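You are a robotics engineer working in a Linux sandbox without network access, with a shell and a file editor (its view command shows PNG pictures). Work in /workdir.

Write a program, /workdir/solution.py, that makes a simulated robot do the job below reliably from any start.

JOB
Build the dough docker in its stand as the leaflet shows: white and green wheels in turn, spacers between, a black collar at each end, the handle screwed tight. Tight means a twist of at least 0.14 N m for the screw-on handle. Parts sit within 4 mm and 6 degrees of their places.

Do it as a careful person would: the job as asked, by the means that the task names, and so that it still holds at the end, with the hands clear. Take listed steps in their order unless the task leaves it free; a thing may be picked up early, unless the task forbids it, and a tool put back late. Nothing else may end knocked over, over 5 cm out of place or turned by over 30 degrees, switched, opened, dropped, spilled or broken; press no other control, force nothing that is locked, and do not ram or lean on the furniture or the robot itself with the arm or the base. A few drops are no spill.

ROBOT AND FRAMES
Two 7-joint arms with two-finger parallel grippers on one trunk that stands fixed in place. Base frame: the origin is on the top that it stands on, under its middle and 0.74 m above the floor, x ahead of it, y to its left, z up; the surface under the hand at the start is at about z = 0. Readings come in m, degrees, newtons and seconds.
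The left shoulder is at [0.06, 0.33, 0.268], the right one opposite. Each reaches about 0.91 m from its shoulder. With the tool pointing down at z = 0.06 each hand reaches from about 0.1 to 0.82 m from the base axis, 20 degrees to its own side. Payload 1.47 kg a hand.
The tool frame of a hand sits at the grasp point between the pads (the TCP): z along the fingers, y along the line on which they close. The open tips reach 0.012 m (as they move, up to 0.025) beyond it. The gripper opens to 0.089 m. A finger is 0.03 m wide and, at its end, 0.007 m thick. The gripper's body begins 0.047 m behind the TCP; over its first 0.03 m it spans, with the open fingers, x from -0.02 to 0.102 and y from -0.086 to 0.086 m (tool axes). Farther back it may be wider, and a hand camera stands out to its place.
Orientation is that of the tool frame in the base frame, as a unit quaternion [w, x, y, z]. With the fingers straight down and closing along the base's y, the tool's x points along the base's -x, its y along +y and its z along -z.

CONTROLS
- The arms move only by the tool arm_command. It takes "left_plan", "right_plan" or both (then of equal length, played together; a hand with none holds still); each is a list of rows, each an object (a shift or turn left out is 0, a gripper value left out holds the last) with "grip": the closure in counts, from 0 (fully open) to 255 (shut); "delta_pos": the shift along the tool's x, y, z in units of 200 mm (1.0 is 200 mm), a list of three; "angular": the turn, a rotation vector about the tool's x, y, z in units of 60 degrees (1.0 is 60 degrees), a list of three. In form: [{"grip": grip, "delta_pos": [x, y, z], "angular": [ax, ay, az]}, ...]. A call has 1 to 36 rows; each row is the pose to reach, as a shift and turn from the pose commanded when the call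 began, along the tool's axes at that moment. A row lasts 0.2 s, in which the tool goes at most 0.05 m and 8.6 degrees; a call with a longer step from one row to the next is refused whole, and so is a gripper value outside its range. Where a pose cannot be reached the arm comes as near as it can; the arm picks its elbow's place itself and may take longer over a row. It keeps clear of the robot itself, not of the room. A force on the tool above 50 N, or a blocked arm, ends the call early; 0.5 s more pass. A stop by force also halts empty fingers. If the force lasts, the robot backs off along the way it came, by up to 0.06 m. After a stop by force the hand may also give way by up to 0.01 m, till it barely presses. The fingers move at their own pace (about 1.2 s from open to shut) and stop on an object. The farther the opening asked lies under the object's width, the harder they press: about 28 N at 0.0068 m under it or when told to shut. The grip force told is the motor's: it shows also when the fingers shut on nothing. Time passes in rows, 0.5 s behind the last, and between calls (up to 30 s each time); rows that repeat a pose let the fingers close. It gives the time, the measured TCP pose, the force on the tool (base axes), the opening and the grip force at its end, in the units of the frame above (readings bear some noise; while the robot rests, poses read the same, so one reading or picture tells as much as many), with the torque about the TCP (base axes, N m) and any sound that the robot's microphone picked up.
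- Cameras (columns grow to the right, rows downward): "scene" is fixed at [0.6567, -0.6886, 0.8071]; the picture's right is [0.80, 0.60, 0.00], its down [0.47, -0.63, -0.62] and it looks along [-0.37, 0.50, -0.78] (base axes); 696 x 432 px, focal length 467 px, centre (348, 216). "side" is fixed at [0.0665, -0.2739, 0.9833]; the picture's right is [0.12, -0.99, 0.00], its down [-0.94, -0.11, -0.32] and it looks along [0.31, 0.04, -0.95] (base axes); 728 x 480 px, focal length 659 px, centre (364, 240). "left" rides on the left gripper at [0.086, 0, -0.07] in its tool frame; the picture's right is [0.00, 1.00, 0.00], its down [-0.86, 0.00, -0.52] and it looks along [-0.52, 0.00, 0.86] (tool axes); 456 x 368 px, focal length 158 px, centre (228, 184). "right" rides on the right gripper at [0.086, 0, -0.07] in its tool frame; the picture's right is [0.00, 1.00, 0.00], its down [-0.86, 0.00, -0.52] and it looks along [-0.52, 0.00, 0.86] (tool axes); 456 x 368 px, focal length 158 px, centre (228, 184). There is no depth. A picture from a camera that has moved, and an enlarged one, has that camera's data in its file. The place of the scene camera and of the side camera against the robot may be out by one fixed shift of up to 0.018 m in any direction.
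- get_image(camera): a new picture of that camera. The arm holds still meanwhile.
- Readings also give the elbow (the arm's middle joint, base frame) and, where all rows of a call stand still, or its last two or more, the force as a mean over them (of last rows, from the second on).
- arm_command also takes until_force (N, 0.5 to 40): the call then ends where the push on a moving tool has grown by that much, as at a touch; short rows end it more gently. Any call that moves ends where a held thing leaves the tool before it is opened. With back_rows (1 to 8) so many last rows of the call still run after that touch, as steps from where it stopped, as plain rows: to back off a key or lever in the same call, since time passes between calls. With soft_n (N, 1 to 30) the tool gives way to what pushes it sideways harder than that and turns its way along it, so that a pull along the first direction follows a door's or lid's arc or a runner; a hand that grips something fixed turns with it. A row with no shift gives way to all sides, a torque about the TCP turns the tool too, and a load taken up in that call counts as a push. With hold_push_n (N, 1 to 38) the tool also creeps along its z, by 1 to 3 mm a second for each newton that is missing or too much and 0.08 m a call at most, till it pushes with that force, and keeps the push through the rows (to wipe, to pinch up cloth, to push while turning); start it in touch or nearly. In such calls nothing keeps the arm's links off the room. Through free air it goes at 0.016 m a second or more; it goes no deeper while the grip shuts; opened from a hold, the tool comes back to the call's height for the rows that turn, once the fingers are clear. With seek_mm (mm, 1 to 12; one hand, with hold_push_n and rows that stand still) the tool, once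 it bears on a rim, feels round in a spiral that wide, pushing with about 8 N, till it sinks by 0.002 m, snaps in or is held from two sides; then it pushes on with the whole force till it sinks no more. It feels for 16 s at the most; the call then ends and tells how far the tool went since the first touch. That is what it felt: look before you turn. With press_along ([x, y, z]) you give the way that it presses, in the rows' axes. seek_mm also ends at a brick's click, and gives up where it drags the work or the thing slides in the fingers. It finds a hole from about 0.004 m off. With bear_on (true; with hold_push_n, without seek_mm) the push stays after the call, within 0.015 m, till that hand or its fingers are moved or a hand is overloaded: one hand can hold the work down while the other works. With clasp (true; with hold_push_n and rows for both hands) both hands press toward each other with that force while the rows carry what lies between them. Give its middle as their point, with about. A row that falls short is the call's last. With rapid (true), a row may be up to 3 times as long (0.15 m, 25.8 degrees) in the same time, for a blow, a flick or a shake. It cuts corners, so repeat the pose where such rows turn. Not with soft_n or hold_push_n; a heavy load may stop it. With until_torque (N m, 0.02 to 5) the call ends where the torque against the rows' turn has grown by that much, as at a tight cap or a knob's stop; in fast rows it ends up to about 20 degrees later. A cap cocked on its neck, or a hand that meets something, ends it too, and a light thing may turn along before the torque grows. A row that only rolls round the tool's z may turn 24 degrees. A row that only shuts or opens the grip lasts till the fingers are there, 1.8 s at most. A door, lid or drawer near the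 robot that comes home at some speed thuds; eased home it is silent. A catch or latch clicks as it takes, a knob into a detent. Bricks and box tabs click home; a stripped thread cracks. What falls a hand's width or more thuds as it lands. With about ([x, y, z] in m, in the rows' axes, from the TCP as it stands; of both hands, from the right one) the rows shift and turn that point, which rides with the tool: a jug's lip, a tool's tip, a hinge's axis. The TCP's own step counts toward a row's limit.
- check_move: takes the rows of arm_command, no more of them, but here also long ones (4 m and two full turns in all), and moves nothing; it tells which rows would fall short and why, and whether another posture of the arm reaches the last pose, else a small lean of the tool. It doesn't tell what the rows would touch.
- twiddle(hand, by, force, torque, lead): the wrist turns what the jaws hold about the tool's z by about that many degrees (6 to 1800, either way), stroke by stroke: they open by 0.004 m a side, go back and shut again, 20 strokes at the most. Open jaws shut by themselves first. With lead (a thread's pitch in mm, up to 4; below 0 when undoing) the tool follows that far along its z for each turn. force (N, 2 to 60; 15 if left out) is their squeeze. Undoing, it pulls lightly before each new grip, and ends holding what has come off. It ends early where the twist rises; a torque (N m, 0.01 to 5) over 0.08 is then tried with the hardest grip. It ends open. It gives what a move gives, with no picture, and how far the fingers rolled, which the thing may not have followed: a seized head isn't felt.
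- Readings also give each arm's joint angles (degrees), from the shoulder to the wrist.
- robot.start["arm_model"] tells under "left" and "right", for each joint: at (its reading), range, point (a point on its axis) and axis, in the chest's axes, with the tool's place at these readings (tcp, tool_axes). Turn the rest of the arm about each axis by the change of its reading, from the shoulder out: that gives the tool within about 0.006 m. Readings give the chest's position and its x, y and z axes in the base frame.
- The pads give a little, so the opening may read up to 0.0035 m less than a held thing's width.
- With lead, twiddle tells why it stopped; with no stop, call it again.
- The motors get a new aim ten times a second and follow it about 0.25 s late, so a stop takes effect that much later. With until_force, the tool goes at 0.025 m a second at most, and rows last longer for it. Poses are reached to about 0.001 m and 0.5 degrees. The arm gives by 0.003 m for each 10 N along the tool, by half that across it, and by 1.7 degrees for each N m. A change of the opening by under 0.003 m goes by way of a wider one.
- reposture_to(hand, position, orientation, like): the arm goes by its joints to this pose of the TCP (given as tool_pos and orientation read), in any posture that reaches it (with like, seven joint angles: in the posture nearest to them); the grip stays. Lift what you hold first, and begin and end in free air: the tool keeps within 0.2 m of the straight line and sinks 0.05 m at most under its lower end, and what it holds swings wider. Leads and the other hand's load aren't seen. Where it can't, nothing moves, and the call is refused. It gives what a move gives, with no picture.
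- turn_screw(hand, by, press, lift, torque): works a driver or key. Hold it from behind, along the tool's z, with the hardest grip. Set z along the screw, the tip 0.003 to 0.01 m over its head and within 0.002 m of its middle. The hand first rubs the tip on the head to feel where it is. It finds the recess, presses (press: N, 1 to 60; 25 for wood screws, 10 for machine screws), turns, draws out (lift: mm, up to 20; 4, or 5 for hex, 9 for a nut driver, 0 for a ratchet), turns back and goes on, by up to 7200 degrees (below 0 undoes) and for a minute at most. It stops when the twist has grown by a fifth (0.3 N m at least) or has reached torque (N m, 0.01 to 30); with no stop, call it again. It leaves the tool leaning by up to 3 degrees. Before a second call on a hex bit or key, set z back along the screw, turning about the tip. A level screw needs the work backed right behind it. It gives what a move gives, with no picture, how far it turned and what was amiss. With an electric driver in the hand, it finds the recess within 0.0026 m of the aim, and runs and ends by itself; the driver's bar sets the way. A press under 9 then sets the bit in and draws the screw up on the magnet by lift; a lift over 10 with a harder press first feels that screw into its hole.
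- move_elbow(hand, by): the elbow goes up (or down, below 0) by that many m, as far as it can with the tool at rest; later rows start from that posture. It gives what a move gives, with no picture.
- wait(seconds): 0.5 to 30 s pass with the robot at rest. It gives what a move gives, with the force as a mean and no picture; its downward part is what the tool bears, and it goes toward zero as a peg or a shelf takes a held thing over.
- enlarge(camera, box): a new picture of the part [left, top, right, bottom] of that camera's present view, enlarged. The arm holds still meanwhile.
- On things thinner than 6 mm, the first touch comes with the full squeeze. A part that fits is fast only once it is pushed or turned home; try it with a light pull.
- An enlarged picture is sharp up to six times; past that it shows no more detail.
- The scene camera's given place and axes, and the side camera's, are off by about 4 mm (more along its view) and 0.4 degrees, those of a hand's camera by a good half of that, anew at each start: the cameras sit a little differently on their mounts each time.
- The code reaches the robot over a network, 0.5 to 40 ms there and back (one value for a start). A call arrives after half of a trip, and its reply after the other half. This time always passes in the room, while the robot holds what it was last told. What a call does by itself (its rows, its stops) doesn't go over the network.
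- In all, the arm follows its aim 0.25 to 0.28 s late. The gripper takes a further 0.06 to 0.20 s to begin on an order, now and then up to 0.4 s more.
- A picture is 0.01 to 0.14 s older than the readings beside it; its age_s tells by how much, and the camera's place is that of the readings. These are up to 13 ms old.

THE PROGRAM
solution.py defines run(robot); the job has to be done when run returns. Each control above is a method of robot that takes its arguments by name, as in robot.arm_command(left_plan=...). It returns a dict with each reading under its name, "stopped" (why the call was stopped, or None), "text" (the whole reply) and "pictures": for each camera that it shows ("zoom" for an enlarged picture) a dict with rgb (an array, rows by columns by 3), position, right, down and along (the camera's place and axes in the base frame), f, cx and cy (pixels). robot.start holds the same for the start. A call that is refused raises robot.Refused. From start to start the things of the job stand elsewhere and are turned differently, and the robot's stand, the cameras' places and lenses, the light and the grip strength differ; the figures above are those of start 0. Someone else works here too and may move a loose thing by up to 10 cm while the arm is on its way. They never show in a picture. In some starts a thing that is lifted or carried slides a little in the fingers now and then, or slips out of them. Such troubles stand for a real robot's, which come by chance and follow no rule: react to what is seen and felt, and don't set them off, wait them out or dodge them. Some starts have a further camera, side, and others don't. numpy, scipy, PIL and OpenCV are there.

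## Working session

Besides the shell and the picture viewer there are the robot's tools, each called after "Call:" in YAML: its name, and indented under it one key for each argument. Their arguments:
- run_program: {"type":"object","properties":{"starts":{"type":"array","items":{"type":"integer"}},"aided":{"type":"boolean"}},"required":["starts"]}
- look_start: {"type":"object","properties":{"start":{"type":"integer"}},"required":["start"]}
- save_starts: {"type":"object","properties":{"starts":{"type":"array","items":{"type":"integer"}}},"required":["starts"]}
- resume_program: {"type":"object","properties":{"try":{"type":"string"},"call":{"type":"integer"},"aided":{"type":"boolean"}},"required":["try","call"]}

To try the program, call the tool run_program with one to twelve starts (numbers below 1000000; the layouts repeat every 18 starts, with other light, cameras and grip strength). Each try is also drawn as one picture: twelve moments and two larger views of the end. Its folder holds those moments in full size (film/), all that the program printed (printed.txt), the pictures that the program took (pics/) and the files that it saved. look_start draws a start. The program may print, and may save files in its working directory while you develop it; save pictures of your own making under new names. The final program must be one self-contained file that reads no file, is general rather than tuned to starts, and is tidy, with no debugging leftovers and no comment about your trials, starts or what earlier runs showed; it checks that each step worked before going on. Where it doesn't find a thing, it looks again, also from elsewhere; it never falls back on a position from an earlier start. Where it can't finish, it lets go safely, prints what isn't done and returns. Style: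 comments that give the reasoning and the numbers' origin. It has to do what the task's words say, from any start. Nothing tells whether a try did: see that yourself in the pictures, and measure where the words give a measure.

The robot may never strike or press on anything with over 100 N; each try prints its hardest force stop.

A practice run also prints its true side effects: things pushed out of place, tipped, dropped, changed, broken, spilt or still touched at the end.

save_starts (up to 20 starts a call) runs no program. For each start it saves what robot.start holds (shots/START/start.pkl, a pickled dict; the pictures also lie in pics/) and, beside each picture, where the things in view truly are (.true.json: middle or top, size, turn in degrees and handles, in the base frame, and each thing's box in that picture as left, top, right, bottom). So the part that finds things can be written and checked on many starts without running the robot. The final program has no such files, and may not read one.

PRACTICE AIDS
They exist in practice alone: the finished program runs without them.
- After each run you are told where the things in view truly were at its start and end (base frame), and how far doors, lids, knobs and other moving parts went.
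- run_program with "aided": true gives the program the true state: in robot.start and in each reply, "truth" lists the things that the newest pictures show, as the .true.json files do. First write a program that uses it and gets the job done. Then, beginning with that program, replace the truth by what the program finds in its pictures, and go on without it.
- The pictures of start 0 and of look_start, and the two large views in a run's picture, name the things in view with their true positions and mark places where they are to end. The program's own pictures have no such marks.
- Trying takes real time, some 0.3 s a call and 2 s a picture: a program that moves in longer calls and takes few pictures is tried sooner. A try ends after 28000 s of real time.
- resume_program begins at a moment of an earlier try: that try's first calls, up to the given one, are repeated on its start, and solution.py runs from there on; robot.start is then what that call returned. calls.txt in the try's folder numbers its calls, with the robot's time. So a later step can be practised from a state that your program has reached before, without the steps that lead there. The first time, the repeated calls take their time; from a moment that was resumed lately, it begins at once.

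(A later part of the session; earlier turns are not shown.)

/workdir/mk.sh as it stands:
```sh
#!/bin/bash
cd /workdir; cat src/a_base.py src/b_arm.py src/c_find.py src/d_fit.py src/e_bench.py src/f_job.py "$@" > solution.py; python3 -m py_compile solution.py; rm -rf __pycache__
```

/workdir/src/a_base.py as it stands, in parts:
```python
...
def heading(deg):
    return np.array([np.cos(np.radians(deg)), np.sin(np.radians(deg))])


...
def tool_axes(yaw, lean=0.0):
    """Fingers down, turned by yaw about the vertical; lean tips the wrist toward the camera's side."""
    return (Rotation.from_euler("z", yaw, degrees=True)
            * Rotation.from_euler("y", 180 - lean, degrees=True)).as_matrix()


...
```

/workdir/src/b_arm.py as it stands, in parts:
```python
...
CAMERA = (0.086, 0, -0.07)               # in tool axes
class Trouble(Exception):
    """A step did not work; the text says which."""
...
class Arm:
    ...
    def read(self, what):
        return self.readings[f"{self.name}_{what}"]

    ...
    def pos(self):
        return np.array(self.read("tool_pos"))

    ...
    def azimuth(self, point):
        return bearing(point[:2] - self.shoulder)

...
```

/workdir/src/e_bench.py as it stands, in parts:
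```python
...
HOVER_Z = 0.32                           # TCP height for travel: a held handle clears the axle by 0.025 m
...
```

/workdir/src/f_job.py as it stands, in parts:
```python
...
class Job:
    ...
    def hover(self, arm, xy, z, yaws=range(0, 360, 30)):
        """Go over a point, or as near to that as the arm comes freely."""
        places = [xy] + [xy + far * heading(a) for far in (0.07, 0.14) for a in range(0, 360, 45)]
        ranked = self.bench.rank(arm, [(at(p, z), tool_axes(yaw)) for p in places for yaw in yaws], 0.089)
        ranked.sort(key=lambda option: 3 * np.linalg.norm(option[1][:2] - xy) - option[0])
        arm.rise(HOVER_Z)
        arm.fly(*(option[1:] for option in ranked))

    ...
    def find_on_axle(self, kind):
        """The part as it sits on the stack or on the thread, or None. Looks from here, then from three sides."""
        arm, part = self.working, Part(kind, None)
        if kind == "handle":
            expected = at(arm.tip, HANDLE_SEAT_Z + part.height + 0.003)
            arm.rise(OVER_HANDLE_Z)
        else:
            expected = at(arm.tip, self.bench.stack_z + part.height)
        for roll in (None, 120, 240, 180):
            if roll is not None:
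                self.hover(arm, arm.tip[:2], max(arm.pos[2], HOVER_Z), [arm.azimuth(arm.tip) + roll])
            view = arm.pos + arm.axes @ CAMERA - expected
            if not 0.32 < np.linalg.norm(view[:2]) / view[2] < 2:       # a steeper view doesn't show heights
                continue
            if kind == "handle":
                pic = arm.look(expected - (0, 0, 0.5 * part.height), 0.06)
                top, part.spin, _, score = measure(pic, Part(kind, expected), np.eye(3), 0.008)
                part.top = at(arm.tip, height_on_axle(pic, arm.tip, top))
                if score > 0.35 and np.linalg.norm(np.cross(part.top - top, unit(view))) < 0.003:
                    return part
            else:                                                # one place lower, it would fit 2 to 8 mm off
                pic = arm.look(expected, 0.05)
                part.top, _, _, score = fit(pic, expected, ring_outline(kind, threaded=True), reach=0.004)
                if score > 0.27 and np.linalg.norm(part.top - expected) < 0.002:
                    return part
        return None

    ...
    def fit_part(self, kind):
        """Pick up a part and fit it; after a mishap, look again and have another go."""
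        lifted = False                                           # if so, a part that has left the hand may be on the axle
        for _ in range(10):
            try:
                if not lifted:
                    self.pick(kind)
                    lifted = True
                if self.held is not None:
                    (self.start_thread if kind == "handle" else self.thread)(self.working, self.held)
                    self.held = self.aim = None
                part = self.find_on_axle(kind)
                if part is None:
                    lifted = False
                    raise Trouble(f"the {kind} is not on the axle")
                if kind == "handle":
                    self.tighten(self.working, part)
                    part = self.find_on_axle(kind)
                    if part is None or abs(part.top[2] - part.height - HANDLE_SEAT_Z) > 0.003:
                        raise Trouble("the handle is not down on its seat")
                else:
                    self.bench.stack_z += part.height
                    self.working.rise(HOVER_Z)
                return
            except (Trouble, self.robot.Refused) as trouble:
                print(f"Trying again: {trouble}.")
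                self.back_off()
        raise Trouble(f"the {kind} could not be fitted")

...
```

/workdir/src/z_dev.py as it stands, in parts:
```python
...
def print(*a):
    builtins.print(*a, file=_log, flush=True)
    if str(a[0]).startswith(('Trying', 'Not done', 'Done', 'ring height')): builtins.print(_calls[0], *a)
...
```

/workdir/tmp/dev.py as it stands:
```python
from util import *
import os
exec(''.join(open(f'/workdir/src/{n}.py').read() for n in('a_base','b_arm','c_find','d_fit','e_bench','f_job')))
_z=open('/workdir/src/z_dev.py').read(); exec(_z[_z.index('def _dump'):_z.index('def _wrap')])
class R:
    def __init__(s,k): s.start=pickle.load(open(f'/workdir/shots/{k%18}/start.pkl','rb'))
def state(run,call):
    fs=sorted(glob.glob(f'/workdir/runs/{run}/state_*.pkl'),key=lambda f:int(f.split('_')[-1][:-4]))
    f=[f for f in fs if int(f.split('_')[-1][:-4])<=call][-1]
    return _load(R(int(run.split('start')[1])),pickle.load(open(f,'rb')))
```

Call:
run_program:
  starts: [130,131,142,143,144,145,146,147,148,149,150,151]

```text
start 130: the program ran to its end; ended at 386 s after 291 calls; force stops 0; side effects: none; picture: runs/019_start130/film.png
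truly, at the start (base frame, m): end collar middle [0.178, -0.365, 0.025], turned -83.0 degrees; fine pin wheel middle [0.377, 0.171, 0.025], turned -100.0 degrees; spacer middle [0.171, -0.307, 0.025], turned -69.0 degrees; coarse pin wheel middle [0.32, -0.198, 0.025], turned -62.0 degrees; spacer middle [0.165, -0.25, 0.025], turned -55.0 degrees; fine pin wheel middle [0.351, 0.088, 0.025], turned -72.0 degrees; spacer middle [0.158, -0.192, 0.025], turned -41.0 degrees; coarse pin wheel middle [0.243, -0.295, 0.025], turned -34.0 degrees; spacer middle [0.225, 0.222, 0.025], turned -51.0 degrees; fine pin wheel middle [0.294, 0.197, 0.025], turned -44.0 degrees; spacer middle [0.208, 0.167, 0.025], turned -37.0 degrees; coarse pin wheel middle [0.233, -0.208, 0.025], turned -6.0 degrees; spacer middle [0.19, 0.112, 0.025], turned -23.0 degrees; fine pin wheel middle [0.268, 0.114, 0.025], turned -16.0 degrees; end collar middle [0.242, 0.278, 0.025], turned -9.0 degrees; screw-on handle middle [0.33, -0.285, 0.058], turned -83.0 degrees
truly, at the end (base frame, m): end collar middle [0.229, -0.05, 0.085], turned -43.0 degrees; fine pin wheel middle [0.23, -0.05, 0.134], turned -109.0 degrees; spacer middle [0.171, -0.307, 0.025], turned -69.0 degrees; coarse pin wheel middle [0.32, -0.198, 0.025], turned -62.0 degrees; spacer middle [0.165, -0.25, 0.025], turned -55.0 degrees; fine pin wheel middle [0.23, -0.05, 0.114], turned -71.0 degrees; spacer middle [0.158, -0.192, 0.025], turned -41.0 degrees; coarse pin wheel middle [0.243, -0.295, 0.025], turned -34.0 degrees; spacer middle [0.225, 0.222, 0.025], turned -51.0 degrees; fine pin wheel middle [0.23, -0.05, 0.124], turned -40.0 degrees; spacer middle [0.208, 0.167, 0.025], turned -37.0 degrees; coarse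 pin wheel middle [0.233, -0.208, 0.025], turned -6.0 degrees; spacer middle [0.19, 0.112, 0.025], turned -23.0 degrees; fine pin wheel middle [0.23, -0.05, 0.104], turned -27.0 degrees; end collar middle [0.23, -0.05, 0.094], turned -16.0 degrees; screw-on handle middle [0.33, -0.285, 0.058], turned -83.0 degrees
44 Trying again: the collar is not on the axle.
48 Trying again: the collar is out of reach.
52 Trying again: the collar is out of reach.
55 Trying again: the collar is no longer where it was.
100 Trying again: the white is not on the axle.
124 Trying again: the white is not on the axle.
147 Trying again: the white is not on the axle.
176 Trying again: the white is not on the axle.
190 Trying again: no white was found within reach.
204 Trying again: no white was found within reach.
218 Trying again: no white was found within reach.
232 Trying again: no white was found within reach.
246 Trying again: no white was found within reach.
260 Trying again: no white was found within reach.
260 Not done: the white could not be fitted. Still to be fitted: white, spacer, green, spacer, white, spacer, green, spacer, white, spacer, green, spacer, white, collar, handle.

start 131: the program ran to its end; ended at 372 s after 259 calls; force stops 0; side effects: none; picture: runs/019_start131/film.png
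truly, at the start (base frame, m): end collar middle [0.399, -0.554, 0.025], turned -39.0 degrees; fine pin wheel middle [0.207, -0.002, 0.025], turned -35.0 degrees; spacer middle [0.354, -0.518, 0.025], turned -25.0 degrees; coarse pin wheel middle [0.383, -0.336, 0.025], turned -18.0 degrees; spacer middle [0.309, -0.482, 0.025], turned -11.0 degrees; fine pin wheel middle [0.272, -0.06, 0.025], turned -7.0 degrees; spacer middle [0.263, -0.445, 0.025], turned 3.0 degrees; coarse pin wheel middle [0.396, -0.459, 0.025], turned 10.0 degrees; spacer middle [0.097, -0.117, 0.025], turned 14.0 degrees; fine pin wheel middle [0.149, -0.066, 0.025], turned 21.0 degrees; spacer middle [0.14, -0.156, 0.025], turned 28.0 degrees; coarse pin wheel middle [0.328, -0.404, 0.025], turned 38.0 degrees; spacer middle [0.182, -0.195, 0.025], turned 42.0 degrees; fine pin wheel middle [0.213, -0.124, 0.025], turned 49.0 degrees; end collar middle [0.054, -0.078, 0.025], turned 56.0 degrees; screw-on handle middle [0.451, -0.391, 0.058], turned -39.0 degrees
truly, at the end (base frame, m): end collar middle [0.34, -0.227, 0.094], turned -11.0 degrees; fine pin wheel middle [0.339, -0.226, 0.134], turned -58.0 degrees; spacer middle [0.354, -0.518, 0.025], turned -25.0 degrees; coarse pin wheel middle [0.383, -0.336, 0.025], turned -18.0 degrees; spacer middle [0.309, -0.482, 0.025], turned -11.0 degrees; fine pin wheel middle [0.339, -0.226, 0.114], turned -6.0 degrees; spacer middle [0.263, -0.445, 0.025], turned 3.0 degrees; coarse pin wheel middle [0.396, -0.459, 0.025], turned 10.0 degrees; spacer middle [0.097, -0.117, 0.025], turned 14.0 degrees; fine pin wheel middle [0.34, -0.226, 0.124], turned 10.0 degrees; spacer middle [0.14, -0.156, 0.025], turned 28.0 degrees; coarse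 pin wheel middle [0.328, -0.404, 0.025], turned 38.0 degrees; spacer middle [0.182, -0.195, 0.025], turned 42.0 degrees; fine pin wheel middle [0.34, -0.227, 0.104], turned 49.0 degrees; end collar middle [0.34, -0.226, 0.085], turned -29.0 degrees; screw-on handle middle [0.451, -0.391, 0.058], turned -39.0 degrees
51 Trying again: the collar is not on the axle.
98 Trying again: the white is not on the axle.
123 Trying again: the white is not on the axle.
149 Trying again: the white is not on the axle.
174 Trying again: the white is not on the axle.
188 Trying again: no white was found within reach.
202 Trying again: no white was found within reach.
216 Trying again: no white was found within reach.
230 Trying again: no white was found within reach.
244 Trying again: no white was found within reach.
258 Trying again: no white was found within reach.
258 Not done: the white could not be fitted. Still to be fitted: white, spacer, green, spacer, white, spacer, green, spacer, white, spacer, green, spacer, white, collar, handle.

start 142: the program ran to its end; ended at 368 s after 256 calls; force stops 0; side effects: none; picture: runs/019_start142/film.png
truly, at the start (base frame, m): end collar middle [0.441, -0.549, 0.025], turned -27.0 degrees; fine pin wheel middle [0.235, -0.02, 0.025], turned -37.0 degrees; spacer middle [0.389, -0.523, 0.025], turned -13.0 degrees; coarse pin wheel middle [0.38, -0.339, 0.025], turned -6.0 degrees; spacer middle [0.337, -0.497, 0.025], turned 1.0 degrees; fine pin wheel middle [0.297, -0.081, 0.025], turned -9.0 degrees; spacer middle [0.286, -0.471, 0.025], turned 15.0 degrees; coarse pin wheel middle [0.419, -0.456, 0.025], turned 22.0 degrees; spacer middle [0.121, -0.133, 0.025], turned 12.0 degrees; fine pin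 wheel middle [0.174, -0.083, 0.025], turned 19.0 degrees; spacer middle [0.162, -0.173, 0.025], turned 26.0 degrees; coarse pin wheel middle [0.341, -0.417, 0.025], turned 50.0 degrees; spacer middle [0.204, -0.213, 0.025], turned 40.0 degrees; fine pin wheel middle [0.237, -0.143, 0.025], turned 47.0 degrees; end collar middle [0.079, -0.092, 0.025], turned 54.0 degrees; screw-on handle middle [0.458, -0.378, 0.058], turned -27.0 degrees
truly, at the end (base frame, m): end collar middle [0.441, -0.549, 0.025], turned -27.0 degrees; fine pin wheel middle [0.235, -0.02, 0.025], turned -37.0 degrees; spacer middle [0.339, -0.226, 0.147], turned -8.0 degrees; coarse pin wheel middle [0.38, -0.339, 0.025], turned -6.0 degrees; spacer middle [0.339, -0.226, 0.138], turned -8.0 degrees; fine pin wheel middle [0.297, -0.081, 0.025], turned -9.0 degrees; spacer middle [0.339, -0.227, 0.13], turned 3.0 degrees; coarse pin wheel middle [0.418, -0.456, 0.025], turned 22.0 degrees; spacer middle [0.339, -0.226, 0.121], turned 13.0 degrees; fine pin wheel middle [0.174, -0.083, 0.025], turned 19.0 degrees; spacer middle [0.339, -0.226, 0.113], turned 79.0 degrees; coarse pin wheel middle [0.341, -0.417, 0.025], turned 50.0 degrees; spacer middle [0.339, -0.226, 0.104], turned 95.0 degrees; fine pin wheel middle [0.34, -0.226, 0.095], turned 43.0 degrees; end collar middle [0.34, -0.227, 0.085], turned 55.0 degrees; screw-on handle middle [0.458, -0.378, 0.058], turned -27.0 degrees
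83 Trying again: the spacer is not on the axle.
104 Trying again: the spacer is not on the axle.
128 Trying again: the spacer is not on the axle.
150 Trying again: the spacer is not on the axle.
173 Trying again: the spacer is not on the axle.
199 Trying again: the spacer is not on the axle.
213 Trying again: no spacer was found within reach.
227 Trying again: no spacer was found within reach.
241 Trying again: no spacer was found within reach.
255 Trying again: no spacer was found within reach.
255 Not done: the spacer could not be fitted. Still to be fitted: spacer, green, spacer, white, spacer, green, spacer, white, spacer, green, spacer, white, collar, handle.

start 143: the program ran to its end; ended at 447 s after 306 calls; force stops 0; side effects: none; picture: runs/019_start143/film.png
truly, at the start (base frame, m): end collar middle [0.174, -0.02, 0.025], turned -81.0 degrees; fine pin wheel middle [0.369, 0.495, 0.025], turned -89.0 degrees; spacer middle [0.165, 0.037, 0.025], turned -67.0 degrees; coarse pin wheel middle [0.309, 0.152, 0.025], turned -60.0 degrees; spacer middle [0.156, 0.094, 0.025], turned -53.0 degrees; fine pin wheel middle [0.36, 0.409, 0.025], turned -61.0 degrees; spacer middle [0.147, 0.152, 0.025], turned -39.0 degrees; coarse pin wheel middle [0.237, 0.052, 0.025], turned -32.0 degrees; spacer middle [0.21, 0.516, 0.025], turned -40.0 degrees; fine pin wheel middle [0.282, 0.504, 0.025], turned -33.0 degrees; spacer middle [0.204, 0.458, 0.025], turned -26.0 degrees; coarse pin wheel middle [0.223, 0.138, 0.025], turned -4.0 degrees; spacer middle [0.198, 0.401, 0.025], turned -12.0 degrees; fine pin wheel middle [0.273, 0.418, 0.025], turned -5.0 degrees; end collar middle [0.216, 0.574, 0.025], turned 2.0 degrees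; screw-on handle middle [0.323, 0.066, 0.058], turned -81.0 degrees
truly, at the end (base frame, m): end collar middle [0.33, 0.25, 0.085], turned -97.0 degrees; fine pin wheel middle [0.369, 0.495, 0.025], turned -89.0 degrees; spacer middle [0.166, 0.038, 0.025], turned -67.0 degrees; coarse pin wheel middle [0.33, 0.25, 0.13], turned -127.0 degrees; spacer middle [0.331, 0.25, 0.121], turned -38.0 degrees; fine pin wheel middle [0.33, 0.25, 0.095], turned -50.0 degrees; spacer middle [0.33, 0.25, 0.113], turned -65.0 degrees; coarse pin wheel middle [0.33, 0.25, 0.15], turned -15.0 degrees; spacer middle [0.21, 0.516, 0.025], turned -40.0 degrees; fine pin wheel middle [0.282, 0.504, 0.025], turned -33.0 degrees; spacer middle [0.204, 0.458, 0.025], turned -26.0 degrees; coarse pin wheel middle [0.33, 0.25, 0.14], turned -20.0 degrees; spacer middle [0.33, 0.25, 0.104], turned 3.0 degrees; fine pin wheel middle [0.273, 0.418, 0.025], turned -5.0 degrees; end collar middle [0.216, 0.574, 0.025], turned 2.0 degrees; screw-on handle middle [0.323, 0.066, 0.058], turned -81.0 degrees
87 Trying again: the spacer is not on the axle.
113 Trying again: the spacer is not on the axle.
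159 Trying again: the green is not on the axle.
183 Trying again: the green is not on the axle.
207 Trying again: the green is not on the axle.
221 Trying again: no green was found within reach.
235 Trying again: no green was found within reach.
249 Trying again: no green was found within reach.
263 Trying again: no green was found within reach.
277 Trying again: no green was found within reach.
291 Trying again: no green was found within reach.
305 Trying again: no green was found within reach.
305 Not done: the green could not be fitted. Still to be fitted: green, spacer, white, spacer, green, spacer, white, spacer, green, spacer, white, collar, handle.

start 144: the program ran to its end; ended at 403 s after 284 calls; force stops 0; side effects: none; picture: runs/019_start144/film.png
truly, at the start (base frame, m): end collar middle [0.545, -0.443, 0.025], turned -28.0 degrees; fine pin wheel middle [0.283, -0.027, 0.025], turned -52.0 degrees; spacer middle [0.494, -0.416, 0.025], turned -14.0 degrees; coarse pin wheel middle [0.488, -0.232, 0.025], turned -7.0 degrees; spacer middle [0.442, -0.389, 0.025], turned 0.0 degrees; fine pin wheel middle [0.328, -0.102, 0.025], turned -24.0 degrees; spacer middle [0.391, -0.362, 0.025], turned 14.0 degrees; coarse pin wheel middle [0.524, -0.349, 0.025], turned 21.0 degrees; spacer middle [0.144, -0.105, 0.025], turned -3.0 degrees; fine pin wheel middle [0.208, -0.071, 0.025], turned 4.0 degrees; spacer middle [0.173, -0.155, 0.025], turned 11.0 degrees; coarse pin wheel middle [0.447, -0.309, 0.025], turned 49.0 degrees; spacer middle [0.203, -0.205, 0.025], turned 25.0 degrees; fine pin wheel middle [0.253, -0.146, 0.025], turned 32.0 degrees; end collar middle [0.114, -0.055, 0.025], turned 39.0 degrees;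 screw-on handle middle [0.565, -0.272, 0.058], turned -28.0 degrees
truly, at the end (base frame, m): end collar middle [0.544, -0.442, 0.025], turned -28.0 degrees; fine pin wheel middle [0.283, -0.027, 0.025], turned -52.0 degrees; spacer middle [0.493, -0.415, 0.025], turned -14.0 degrees; coarse pin wheel middle [0.339, -0.226, 0.132], turned -54.0 degrees; spacer middle [0.442, -0.388, 0.025], turned 0.0 degrees; fine pin wheel middle [0.328, -0.102, 0.025], turned -24.0 degrees; spacer middle [0.34, -0.226, 0.113], turned 19.0 degrees; coarse pin wheel middle [0.34, -0.227, 0.142], turned 27.0 degrees; spacer middle [0.144, -0.105, 0.025], turned -3.0 degrees; fine pin wheel middle [0.208, -0.071, 0.025], turned 4.0 degrees; spacer middle [0.173, -0.155, 0.025], turned 11.0 degrees; coarse pin wheel middle [0.34, -0.225, 0.122], turned 30.0 degrees; spacer middle [0.34, -0.226, 0.104], turned 85.0 degrees; fine pin wheel middle [0.34, -0.226, 0.095], turned 30.0 degrees; end collar middle [0.339, -0.226, 0.085], turned 43.0 degrees; screw-on handle middle [0.565, -0.272, 0.058], turned -28.0 degrees
89 Trying again: the spacer is not on the axle.
136 Trying again: the green is not on the axle.
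162 Trying again: the green is not on the axle.
185 Trying again: the green is not on the axle.
199 Trying again: no green was found within reach.
213 Trying again: no green was found within reach.
227 Trying again: no green was found within reach.
241 Trying again: no green was found within reach.
255 Trying again: no green was found within reach.
269 Trying again: no green was found within reach.
283 Trying again: no green was found within reach.
283 Not done: the green could not be fitted. Still to be fitted: green, spacer, white, spacer, green, spacer, white, spacer, green, spacer, white, collar, handle.

start 145: the program ran to its end; ended at 404 s after 289 calls; force stops 0; side effects: none; picture: runs/019_start145/film.png
truly, at the start (base frame, m): end collar middle [0.575, -0.439, 0.025], turned -18.0 degrees; fine pin wheel middle [0.279, -0.02, 0.025], turned -50.0 degrees; spacer middle [0.52, -0.421, 0.025], turned -4.0 degrees; coarse pin wheel middle [0.481, -0.241, 0.025], turned 3.0 degrees; spacer middle [0.465, -0.404, 0.025], turned 10.0 degrees; fine pin wheel middle [0.326, -0.093, 0.025], turned -22.0 degrees; spacer middle [0.409, -0.386, 0.025], turned 24.0 degrees; coarse pin wheel middle [0.538, -0.351, 0.025], turned 31.0 degrees; spacer middle [0.142, -0.104, 0.025], turned -1.0 degrees; fine pin wheel middle [0.206, -0.068, 0.025], turned 6.0 degrees; spacer middle [0.174, -0.153, 0.025], turned 13.0 degrees; coarse pin wheel middle [0.455, -0.324, 0.025], turned 59.0 degrees; spacer middle [0.205, -0.201, 0.025], turned 27.0 degrees; fine pin wheel middle [0.253, -0.141, 0.025], turned 34.0 degrees; end collar middle [0.111, -0.055, 0.025], turned 41.0 degrees; screw-on handle middle [0.564, -0.268, 0.058], turned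 -18.0 degrees
truly, at the end (base frame, m): end collar middle [0.575, -0.439, 0.025], turned -18.0 degrees; fine pin wheel middle [0.279, -0.021, 0.025], turned -50.0 degrees; spacer middle [0.52, -0.421, 0.025], turned -4.0 degrees; coarse pin wheel middle [0.34, -0.226, 0.122], turned 22.0 degrees; spacer middle [0.465, -0.404, 0.025], turned 10.0 degrees; fine pin wheel middle [0.326, -0.094, 0.025], turned -22.0 degrees; spacer middle [0.34, -0.227, 0.113], turned 23.0 degrees; coarse pin wheel middle [0.339, -0.226, 0.142], turned 29.0 degrees; spacer middle [0.142, -0.104, 0.025], turned -1.0 degrees; fine pin wheel middle [0.206, -0.068, 0.025], turned 6.0 degrees; spacer middle [0.174, -0.153, 0.025], turned 13.0 degrees; coarse pin wheel middle [0.339, -0.226, 0.132], turned 59.0 degrees; spacer middle [0.34, -0.227, 0.104], turned 89.0 degrees; fine pin wheel middle [0.34, -0.226, 0.095], turned 42.0 degrees; end collar middle [0.339, -0.227, 0.085], turned 56.0 degrees; screw-on handle middle [0.564, -0.268, 0.058], turned -18.0 degrees
87 Trying again: the spacer is not on the axle.
135 Trying again: the green is not on the axle.
163 Trying again: the green is not on the axle.
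190 Trying again: the green is not on the axle.
204 Trying again: no green was found within reach.
218 Trying again: no green was found within reach.
232 Trying again: no green was found within reach.
246 Trying again: no green was found within reach.
260 Trying again: no green was found within reach.
274 Trying again: no green was found within reach.
288 Trying again: no green was found within reach.
288 Not done: the green could not be fitted. Still to be fitted: green, spacer, white, spacer, green, spacer, white, spacer, green, spacer, white, collar, handle.

start 146: the program ran to its end; ended at 580 s after 447 calls; force stops 0; side effects: none; picture: runs/019_start146/film.png
truly, at the start (base frame, m): end collar middle [0.108, 0.016, 0.025], turned -135.0 degrees; fine pin wheel middle [0.605, 0.247, 0.025], turned -114.0 degrees; spacer middle [0.15, 0.057, 0.025], turned -121.0 degrees; coarse pin wheel middle [0.327, 0.008, 0.025], turned -114.0 degrees; spacer middle [0.191, 0.098, 0.025], turned -107.0 degrees; fine pin wheel middle [0.559, 0.173, 0.025], turned -86.0 degrees; spacer middle [0.232, 0.139, 0.025], turned -93.0 degrees; coarse pin wheel middle [0.204, 0.008, 0.025], turned -86.0 degrees; spacer middle [0.47, 0.334, 0.025], turned -65.0 degrees; fine pin wheel middle [0.53, 0.293, 0.025], turned -58.0 degrees; spacer middle [0.44, 0.284, 0.025], turned -51.0 degrees; coarse pin wheel middle [0.266, 0.07, 0.025], turned -58.0 degrees; spacer middle [0.41, 0.235, 0.025], turned -37.0 degrees; fine pin wheel middle [0.485, 0.218, 0.025], turned -30.0 degrees; end collar middle [0.5, 0.384, 0.025], turned -23.0 degrees; screw-on handle middle [0.265, -0.054, 0.058], turned -135.0 degrees
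truly, at the end (base frame, m): end collar middle [0.34, 0.155, 0.085], turned -132.0 degrees; fine pin wheel middle [0.34, 0.156, 0.208], turned -121.0 degrees; spacer middle [0.34, 0.156, 0.179], turned -122.0 degrees; coarse pin wheel middle [0.34, 0.156, 0.189], turned -139.0 degrees; spacer middle [0.339, 0.156, 0.142], turned -114.0 degrees; fine pin wheel middle [0.339, 0.156, 0.132], turned -101.0 degrees; spacer middle [0.34, 0.155, 0.123], turned -83.0 degrees; coarse pin wheel middle [0.34, 0.156, 0.151], turned -69.0 degrees; spacer middle [0.34, 0.156, 0.198], turned -73.0 degrees; fine pin wheel middle [0.34, 0.156, 0.17], turned -51.0 degrees; spacer middle [0.34, 0.156, 0.161], turned -53.0 degrees; coarse pin wheel middle [0.34, 0.156, 0.114], turned -73.0 degrees; spacer middle [0.34, 0.156, 0.104], turned -19.0 degrees; fine pin wheel middle [0.339, 0.155, 0.095], turned -44.0 degrees; end collar middle [0.34, 0.156, 0.218], turned -34.0 degrees; screw-on handle middle [0.339, 0.156, 0.264], turned 146.0 degrees

start 147: the program ran to its end; ended at 562 s after 414 calls; force stops 0; side effects: none; picture: runs/019_start147/film.png
truly, at the start (base frame, m): end collar middle [0.087, 0.047, 0.025], turned -132.0 degrees; fine pin wheel middle [0.563, 0.241, 0.025], turned -152.0 degrees; spacer middle [0.127, 0.09, 0.025], turned -118.0 degrees; coarse pin wheel middle [0.306, 0.049, 0.025], turned -111.0 degrees; spacer middle [0.166, 0.133, 0.025], turned -104.0 degrees; fine pin wheel middle [0.482, 0.209, 0.025], turned -124.0 degrees; spacer middle [0.205, 0.175, 0.025], turned -90.0 degrees; coarse pin wheel middle [0.183, 0.044, 0.025], turned -83.0 degrees; spacer middle [0.508, 0.391, 0.025], turned -103.0 degrees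; fine pin wheel middle [0.531, 0.322, 0.025], turned -96.0 degrees; spacer middle [0.454, 0.37, 0.025], turned -89.0 degrees; coarse pin wheel middle [0.242, 0.108, 0.025], turned -55.0 degrees; spacer middle [0.4, 0.349, 0.025], turned -75.0 degrees; fine pin wheel middle [0.45, 0.29, 0.025], turned -68.0 degrees; end collar middle [0.562, 0.412, 0.025], turned -61.0 degrees; screw-on handle middle [0.247, -0.015, 0.058], turned -132.0 degrees
truly, at the end (base frame, m): end collar middle [0.339, 0.156, 0.085], turned -173.0 degrees; fine pin wheel middle [0.34, 0.156, 0.17], turned -163.0 degrees; spacer middle [0.339, 0.155, 0.161], turned -124.0 degrees; coarse pin wheel middle [0.339, 0.155, 0.151], turned -140.0 degrees; spacer middle [0.339, 0.155, 0.123], turned -94.0 degrees; fine pin wheel middle [0.34, 0.156, 0.095], turned -141.0 degrees; spacer middle [0.34, 0.156, 0.104], turned -85.0 degrees; coarse pin wheel middle [0.34, 0.155, 0.189], turned -68.0 degrees; spacer middle [0.34, 0.156, 0.198], turned -113.0 degrees; fine pin wheel middle [0.339, 0.155, 0.208], turned -93.0 degrees; spacer middle [0.34, 0.155, 0.179], turned -84.0 degrees; coarse pin wheel middle [0.339, 0.155, 0.114], turned -70.0 degrees; spacer middle [0.339, 0.155, 0.142], turned -81.0 degrees; fine pin wheel middle [0.339, 0.155, 0.132], turned -78.0 degrees; end collar middle [0.34, 0.155, 0.218], turned -64.0 degrees; screw-on handle middle [0.339, 0.156, 0.264], turned -125.0 degrees

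start 148: the program ran to its end; ended at 359 s after 280 calls; force stops 0; side effects: none; picture: runs/019_start148/film.png
truly, at the start (base frame, m): end collar middle [0.178, -0.365, 0.025], turned -83.0 degrees; fine pin wheel middle [0.377, 0.171, 0.025], turned -100.0 degrees; spacer middle [0.171, -0.307, 0.025], turned -69.0 degrees; coarse pin wheel middle [0.32, -0.198, 0.025], turned -62.0 degrees; spacer middle [0.165, -0.25, 0.025], turned -55.0 degrees; fine pin wheel middle [0.351, 0.088, 0.025], turned -72.0 degrees; spacer middle [0.158, -0.192, 0.025], turned -41.0 degrees; coarse pin wheel middle [0.243, -0.295, 0.025], turned -34.0 degrees; spacer middle [0.225, 0.222, 0.025], turned -51.0 degrees; fine pin wheel middle [0.294, 0.197, 0.025], turned -44.0 degrees; spacer middle [0.208, 0.167, 0.025], turned -37.0 degrees; coarse pin wheel middle [0.233, -0.208, 0.025], turned -6.0 degrees; spacer middle [0.19, 0.112, 0.025], turned -23.0 degrees; fine pin wheel middle [0.268, 0.114, 0.025], turned -16.0 degrees; end collar middle [0.242, 0.278, 0.025], turned -9.0 degrees; screw-on handle middle [0.33, -0.285, 0.058], turned -83.0 degrees
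truly, at the end (base frame, m): end collar middle [0.23, -0.05, 0.085], turned -82.0 degrees; fine pin wheel middle [0.23, -0.05, 0.134], turned -111.0 degrees; spacer middle [0.172, -0.307, 0.025], turned -69.0 degrees; coarse pin wheel middle [0.32, -0.198, 0.025], turned -62.0 degrees; spacer middle [0.165, -0.25, 0.025], turned -55.0 degrees; fine pin wheel middle [0.23, -0.049, 0.114], turned -63.0 degrees; spacer middle [0.158, -0.192, 0.025], turned -41.0 degrees; coarse pin wheel middle [0.244, -0.295, 0.025], turned -34.0 degrees; spacer middle [0.225, 0.223, 0.025], turned -51.0 degrees; fine pin wheel middle [0.23, -0.049, 0.124], turned -45.0 degrees; spacer middle [0.208, 0.167, 0.025], turned -37.0 degrees; coarse pin wheel middle [0.233, -0.208, 0.025], turned -6.0 degrees; spacer middle [0.19, 0.112, 0.025], turned -23.0 degrees; fine pin wheel middle [0.23, -0.05, 0.104], turned -23.0 degrees; end collar middle [0.23, -0.05, 0.094], turned -15.0 degrees; screw-on handle middle [0.33, -0.284, 0.058], turned -83.0 degrees
43 Trying again: the collar is not on the axle.
89 Trying again: the white is not on the axle.
116 Trying again: the white is not on the axle.
141 Trying again: the white is not on the axle.
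165 Trying again: the white is not on the axle.
179 Trying again: no white was found within reach.
193 Trying again: no white was found within reach.
207 Trying again: no white was found within reach.
221 Trying again: no white was found within reach.
235 Trying again: no white was found within reach.
249 Trying again: no white was found within reach.
249 Not done: the white could not be fitted. Still to be fitted: white, spacer, green, spacer, white, spacer, green, spacer, white, spacer, green, spacer, white, collar, handle.

start 149: the program ran to its end; ended at 356 s after 246 calls; force stops 0; side effects: none; picture: runs/019_start149/film.png
truly, at the start (base frame, m): end collar middle [0.399, -0.554, 0.025], turned -39.0 degrees; fine pin wheel middle [0.207, -0.001, 0.025], turned -35.0 degrees; spacer middle [0.354, -0.518, 0.025], turned -25.0 degrees; coarse pin wheel middle [0.383, -0.336, 0.025], turned -18.0 degrees; spacer middle [0.309, -0.482, 0.025], turned -11.0 degrees; fine pin wheel middle [0.272, -0.06, 0.025], turned -7.0 degrees; spacer middle [0.263, -0.445, 0.025], turned 3.0 degrees; coarse pin wheel middle [0.397, -0.458, 0.025], turned 10.0 degrees; spacer middle [0.097, -0.117, 0.025], turned 14.0 degrees; fine pin wheel middle [0.149, -0.066, 0.025], turned 21.0 degrees; spacer middle [0.14, -0.156, 0.025], turned 28.0 degrees; coarse pin wheel middle [0.329, -0.404, 0.025], turned 38.0 degrees; spacer middle [0.182, -0.195, 0.025], turned 42.0 degrees; fine pin wheel middle [0.213, -0.124, 0.025], turned 49.0 degrees; end collar middle [0.054, -0.078, 0.025], turned 56.0 degrees; screw-on handle middle [0.451, -0.391, 0.058], turned -39.0 degrees
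truly, at the end (base frame, m): end collar middle [0.339, -0.226, 0.095], turned -30.0 degrees; fine pin wheel middle [0.339, -0.226, 0.135], turned -49.0 degrees; spacer middle [0.354, -0.518, 0.025], turned -25.0 degrees; coarse pin wheel middle [0.383, -0.336, 0.025], turned -18.0 degrees; spacer middle [0.309, -0.482, 0.025], turned -11.0 degrees; fine pin wheel middle [0.339, -0.226, 0.115], turned -2.0 degrees; spacer middle [0.263, -0.445, 0.025], turned 3.0 degrees; coarse pin wheel middle [0.397, -0.458, 0.025], turned 10.0 degrees; spacer middle [0.097, -0.117, 0.025], turned 14.0 degrees; fine pin wheel middle [0.34, -0.226, 0.125], turned 21.0 degrees; spacer middle [0.14, -0.156, 0.025], turned 28.0 degrees; coarse pin wheel middle [0.329, -0.404, 0.025], turned 38.0 degrees; spacer middle [0.182, -0.195, 0.025], turned 42.0 degrees; fine pin wheel middle [0.339, -0.226, 0.105], turned 43.0 degrees; end collar middle [0.34, -0.226, 0.085], turned -28.0 degrees; screw-on handle middle [0.451, -0.391, 0.058], turned -39.0 degrees
42 Trying again: the collar is not on the axle.
88 Trying again: the white is not on the axle.
113 Trying again: the white is not on the axle.
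137 Trying again: the white is not on the axle.
161 Trying again: the white is not on the axle.
175 Trying again: no white was found within reach.
189 Trying again: no white was found within reach.
203 Trying again: no white was found within reach.
217 Trying again: no white was found within reach.
231 Trying again: no white was found within reach.
245 Trying again: no white was found within reach.
245 Not done: the white could not be fitted. Still to be fitted: white, spacer, green, spacer, white, spacer, green, spacer, white, spacer, green, spacer, white, collar, handle.

start 150: the program ran to its end; ended at 566 s after 422 calls; force stops 0; side effects: none; picture: runs/019_start150/film.png
truly, at the start (base frame, m): end collar middle [0.365, -0.561, 0.025], turned -61.0 degrees; fine pin wheel middle [0.307, 0.035, 0.025], turned -42.0 degrees; spacer middle [0.337, -0.511, 0.025], turned -47.0 degrees; coarse pin wheel middle [0.433, -0.353, 0.025], turned -40.0 degrees; spacer middle [0.309, -0.46, 0.025], turned -33.0 degrees; fine pin wheel middle [0.365, -0.03, 0.025], turned -14.0 degrees; spacer middle [0.281, -0.409, 0.025], turned -19.0 degrees; coarse pin wheel middle [0.399, -0.471, 0.025], turned -12.0 degrees; spacer middle [0.184, -0.067, 0.025], turned 7.0 degrees; fine pin wheel middle [0.242, -0.022, 0.025], turned 14.0 degrees; spacer middle [0.222, -0.111, 0.025], turned 21.0 degrees; coarse pin wheel middle [0.357, -0.396, 0.025], turned 16.0 degrees; spacer middle [0.26, -0.154, 0.025], turned 35.0 degrees; fine pin wheel middle [0.299, -0.087, 0.025], turned 42.0 degrees; end collar middle [0.146, -0.023, 0.025], turned 49.0 degrees; screw-on handle middle [0.475, -0.429, 0.058], turned -61.0 degrees
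truly, at the end (base frame, m): end collar middle [0.34, -0.226, 0.218], turned -62.0 degrees; fine pin wheel middle [0.34, -0.226, 0.208], turned -50.0 degrees; spacer middle [0.34, -0.226, 0.198], turned -44.0 degrees; coarse pin wheel middle [0.34, -0.226, 0.114], turned -53.0 degrees; spacer middle [0.34, -0.226, 0.179], turned -40.0 degrees; fine pin wheel middle [0.34, -0.226, 0.132], turned -5.0 degrees; spacer middle [0.339, -0.226, 0.142], turned -55.0 degrees; coarse pin wheel middle [0.34, -0.226, 0.189], turned -15.0 degrees; spacer middle [0.34, -0.226, 0.161], turned -7.0 degrees; fine pin wheel middle [0.34, -0.226, 0.17], turned 18.0 degrees; spacer middle [0.34, -0.226, 0.123], turned 25.0 degrees; coarse pin wheel middle [0.339, -0.226, 0.151], turned 24.0 degrees; spacer middle [0.34, -0.226, 0.104], turned 52.0 degrees; fine pin wheel middle [0.339, -0.226, 0.095], turned 36.0 degrees; end collar middle [0.339, -0.226, 0.085], turned 38.0 degrees; screw-on handle middle [0.34, -0.226, 0.264], turned -73.0 degrees

start 151: the program ran to its end; ended at 354 s after 244 calls; force stops 0; side effects: none; picture: runs/019_start151/film.png
truly, at the start (base frame, m): end collar middle [0.379, -0.559, 0.025], turned -41.0 degrees; fine pin wheel middle [0.235, -0.003, 0.025], turned -41.0 degrees; spacer middle [0.335, -0.521, 0.025], turned -27.0 degrees; coarse pin wheel middle [0.371, -0.341, 0.025], turned -20.0 degrees; spacer middle [0.292, -0.483, 0.025], turned -13.0 degrees; fine pin wheel middle [0.293, -0.067, 0.025], turned -13.0 degrees; spacer middle [0.248, -0.445, 0.025], turned 1.0 degrees; coarse pin wheel middle [0.38, -0.463, 0.025], turned 8.0 degrees; spacer middle [0.113, -0.107, 0.025], turned 8.0 degrees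; fine pin wheel middle [0.17, -0.061, 0.025], turned 15.0 degrees; spacer middle [0.152, -0.15, 0.025], turned 22.0 degrees; coarse pin wheel middle [0.314, -0.407, 0.025], turned 36.0 degrees; spacer middle [0.191, -0.193, 0.025], turned 36.0 degrees; fine pin wheel middle [0.228, -0.126, 0.025], turned 43.0 degrees; end collar middle [0.074, -0.064, 0.025], turned 50.0 degrees; screw-on handle middle [0.437, -0.398, 0.058], turned -41.0 degrees
truly, at the end (base frame, m): end collar middle [0.339, -0.227, 0.094], turned -32.0 degrees; fine pin wheel middle [0.34, -0.226, 0.134], turned -47.0 degrees; spacer middle [0.335, -0.521, 0.025], turned -27.0 degrees; coarse pin wheel middle [0.371, -0.341, 0.025], turned -20.0 degrees; spacer middle [0.292, -0.483, 0.025], turned -13.0 degrees; fine pin wheel middle [0.339, -0.226, 0.114], turned -3.0 degrees; spacer middle [0.248, -0.445, 0.025], turned 1.0 degrees; coarse pin wheel middle [0.38, -0.463, 0.025], turned 8.0 degrees; spacer middle [0.113, -0.107, 0.025], turned 8.0 degrees; fine pin wheel middle [0.339, -0.226, 0.124], turned -16.0 degrees; spacer middle [0.152, -0.15, 0.025], turned 22.0 degrees; coarse pin wheel middle [0.314, -0.407, 0.025], turned 36.0 degrees; spacer middle [0.191, -0.193, 0.025], turned 36.0 degrees; fine pin wheel middle [0.34, -0.226, 0.104], turned 37.0 degrees; end collar middle [0.34, -0.227, 0.085], turned -48.0 degrees; screw-on handle middle [0.437, -0.398, 0.058], turned -41.0 degrees
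42 Trying again: the collar is not on the axle.
86 Trying again: the white is not on the axle.
111 Trying again: the white is not on the axle.
134 Trying again: the white is not on the axle.
159 Trying again: the white is not on the axle.
173 Trying again: no white was found within reach.
187 Trying again: no white was found within reach.
201 Trying again: no white was found within reach.
215 Trying again: no white was found within reach.
229 Trying again: no white was found within reach.
243 Trying again: no white was found within reach.
243 Not done: the white could not be fitted. Still to be fitted: white, spacer, green, spacer, white, spacer, green, spacer, white, spacer, green, spacer, white, collar, handle.
```

```bash
cd /workdir; for s in 131 142; do n=$(grep -n "on axle None" runs/019_start$s/log.txt | head -1 | cut -d: -f1); sed -n "$((n-16)),$((n))p" runs/019_start$s/log.txt | cut -c1-200; echo; done
```

```text
>> thread right collar
>> enter right collar 0.006
>> carry_to_axle right collar
41 reposture r 52.7 [0.3373, -0.2367, 0.3199] F [0.2, 0.3, 0.1] T -0.02 w 0.0291 [-2.0, -47.2, -1.5, 146.1, 29.3, 76.2, -83.8] 
42 enlarge right pic#12
   fit [ 0.3405 -0.2252  0.3058] d [-0.   1.   0.6] spin 0.0 tilt 0.0 score 0.59 0.8s
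43 arm_comma r 54.1 [0.3359, -0.2375, 0.2692] F [0.3, -0.3, -0.2] T 0.0 w 0.0291  
44 arm_comma r 54.9 [0.3367, -0.2381, 0.2665] F [0.1, 0.3, -1.3] T -0.03 w 0.0291  
45 arm_comma r 56.2 [0.3367, -0.2383, 0.258] F [0.2, -1.0, 0.2] T -0.01 w 0.0291  
46 arm_comma r 59.7 [0.3373, -0.238, 0.1837] F [-0.6, -0.5, 0.2] T -0.01 w 0.0291  
47 arm_comma r 60.9 [0.3374, -0.238, 0.1848] F [-0.4, -0.8, 0.4] T 0.0 w 0.0475  
>> find_on_axle collar
48 arm_comma r 62.2 [0.3399, -0.2387, 0.3176] F [0.1, -0.3, 0.9] T 0.03 w 0.0475  
49 reposture r 65.8 [0.3403, -0.2267, 0.3203] F [-0.3, 0.5, -0.4] T 0.0 w 0.0475 [18.8, -35.6, 1.0, 133.5, 0.7, 82.0, 58.9] 
50 reposture r 68.8 [0.3402, -0.2267, 0.32] F [0.2, -0.3, 0.6] T 0.01 w 0.0475 [20.9, -35.4, -0.5, 133.3, -0.2, 82.1, -59.8] 
51 reposture r 70.8 [0.3403, -0.2268, 0.3198] F [0.5, 0.3, -0.2] T -0.04 w 0.0475 [19.8, -35.4, 0.3, 133.4, 0.2, 82.0, -0.4] 
   on axle None

>> thread right spacer
>> enter right spacer 0.006
>> carry_to_axle right spacer
73 reposture r 98.0 [0.3317, -0.2225, 0.3194] F [-0.5, 0.3, 1.1] T 0.02 w 0.0219 [33.1, -46.5, 1.6, 143.7, -17.4, 74.5, 67.8] 
74 enlarge right pic#18
   fit [ 0.3383 -0.2264  0.3053] d [-0.6 -0.6  0.8] spin 0.0 tilt 0.0 score 0.66 0.5s
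75 arm_comma r 99.4 [0.3325, -0.2217, 0.2695] F [0.8, -0.2, -0.9] T 0.01 w 0.0219  
76 arm_comma r 100.2 [0.3322, -0.222, 0.266] F [-0.1, 0.3, 0.5] T -0.01 w 0.0219  
77 arm_comma r 101.5 [0.3324, -0.222, 0.255] F [0.1, -0.4, -0.7] T -0.02 w 0.0219  
78 arm_comma r 104.6 [0.3315, -0.2217, 0.1912] F [0.0, -0.4, 0.1] T 0.0 w 0.0219  
79 arm_comma r 105.7 [0.3315, -0.2218, 0.1911] F [0.9, -0.7, 0.0] T 0.02 w 0.0403  
>> find_on_axle spacer
80 arm_comma r 107.1 [0.3322, -0.2222, 0.3212] F [-0.1, 0.3, 0.4] T 0.01 w 0.0403  
81 reposture r 108.2 [0.339, -0.2262, 0.3202] F [-1.3, 0.2, 0.1] T 0.02 w 0.0403 [19.1, -35.8, 1.0, 133.6, 0.6, 82.1, 59.4] 
82 reposture r 111.2 [0.3389, -0.2255, 0.3199] F [0.4, -0.3, -0.1] T 0.0 w 0.0403 [20.9, -35.7, -0.3, 133.5, -0.1, 82.1, -59.7] 
83 reposture r 113.2 [0.3391, -0.226, 0.3197] F [0.6, -0.2, 0.2] T 0.0 w 0.0403 [19.7, -35.7, 0.6, 133.5, 0.4, 82.1, -0.4] 
   on axle None
```

```bash
cd /workdir; python3 - <<'E'
J='src/f_job.py'
def sub(old, new):
    s=open(J).read()
    assert s.count(old)==1, (s.count(old), old[:60])
    open(J,'w').write(s.replace(old,new))
sub('''        for roll in (None, 120, 240, 180):
            if roll is not None:
                self.hover(arm, arm.tip[:2], max(arm.pos[2], HOVER_Z), [arm.azimuth(arm.tip) + roll])
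            view = arm.pos + arm.axes @ CAMERA - expected
            if not 0.32 < np.linalg.norm(view[:2]) / view[2] < 2:       # a steeper view doesn't show heights
                continue
''','''        for roll in (None, 120, 240, 180):
            if roll is not None:
                z, yaw = max(arm.pos[2], HOVER_Z), arm.azimuth(arm.tip) + roll
                aside = max(0.45 * (z - CAMERA[2] - expected[2]) - CAMERA[0], 0)
                self.hover(arm, arm.tip[:2] - aside * heading(yaw), z, [yaw])
            view = arm.pos + arm.axes @ CAMERA - expected
            if np.linalg.norm(view[:2]) < 0.35 * view[2]:        # within 20 degrees of the axle, heights don't show
                continue
''')
sub('''        lifted = False                                           # if so, a part that has left the hand may be on the axle
''','''        lifted = let_go = False
''')
sub('''                    self.held = self.aim = None
                part = self.find_on_axle(kind)
                if part is None:
                    lifted = False
                    raise Trouble(f"the {kind} is not on the axle")
''','''                    self.held, self.aim, let_go = None, None, True
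                part = self.find_on_axle(kind)                   # one that slipped out may have landed there too
                if part is None:
                    lifted = let_go                              # let go on the axle, it can't be elsewhere
                    raise Trouble(f"the {kind} is not seen on the axle")
''')
open(J,'a').close()
E
./mk.sh src/z_dev.py; cd tmp; python3 -c "
from dev import *
print(tool_axes(30)@CAMERA, heading(30))"
```

```text
[-0.0745 -0.043   0.07  ] [0.866 0.5  ]
```

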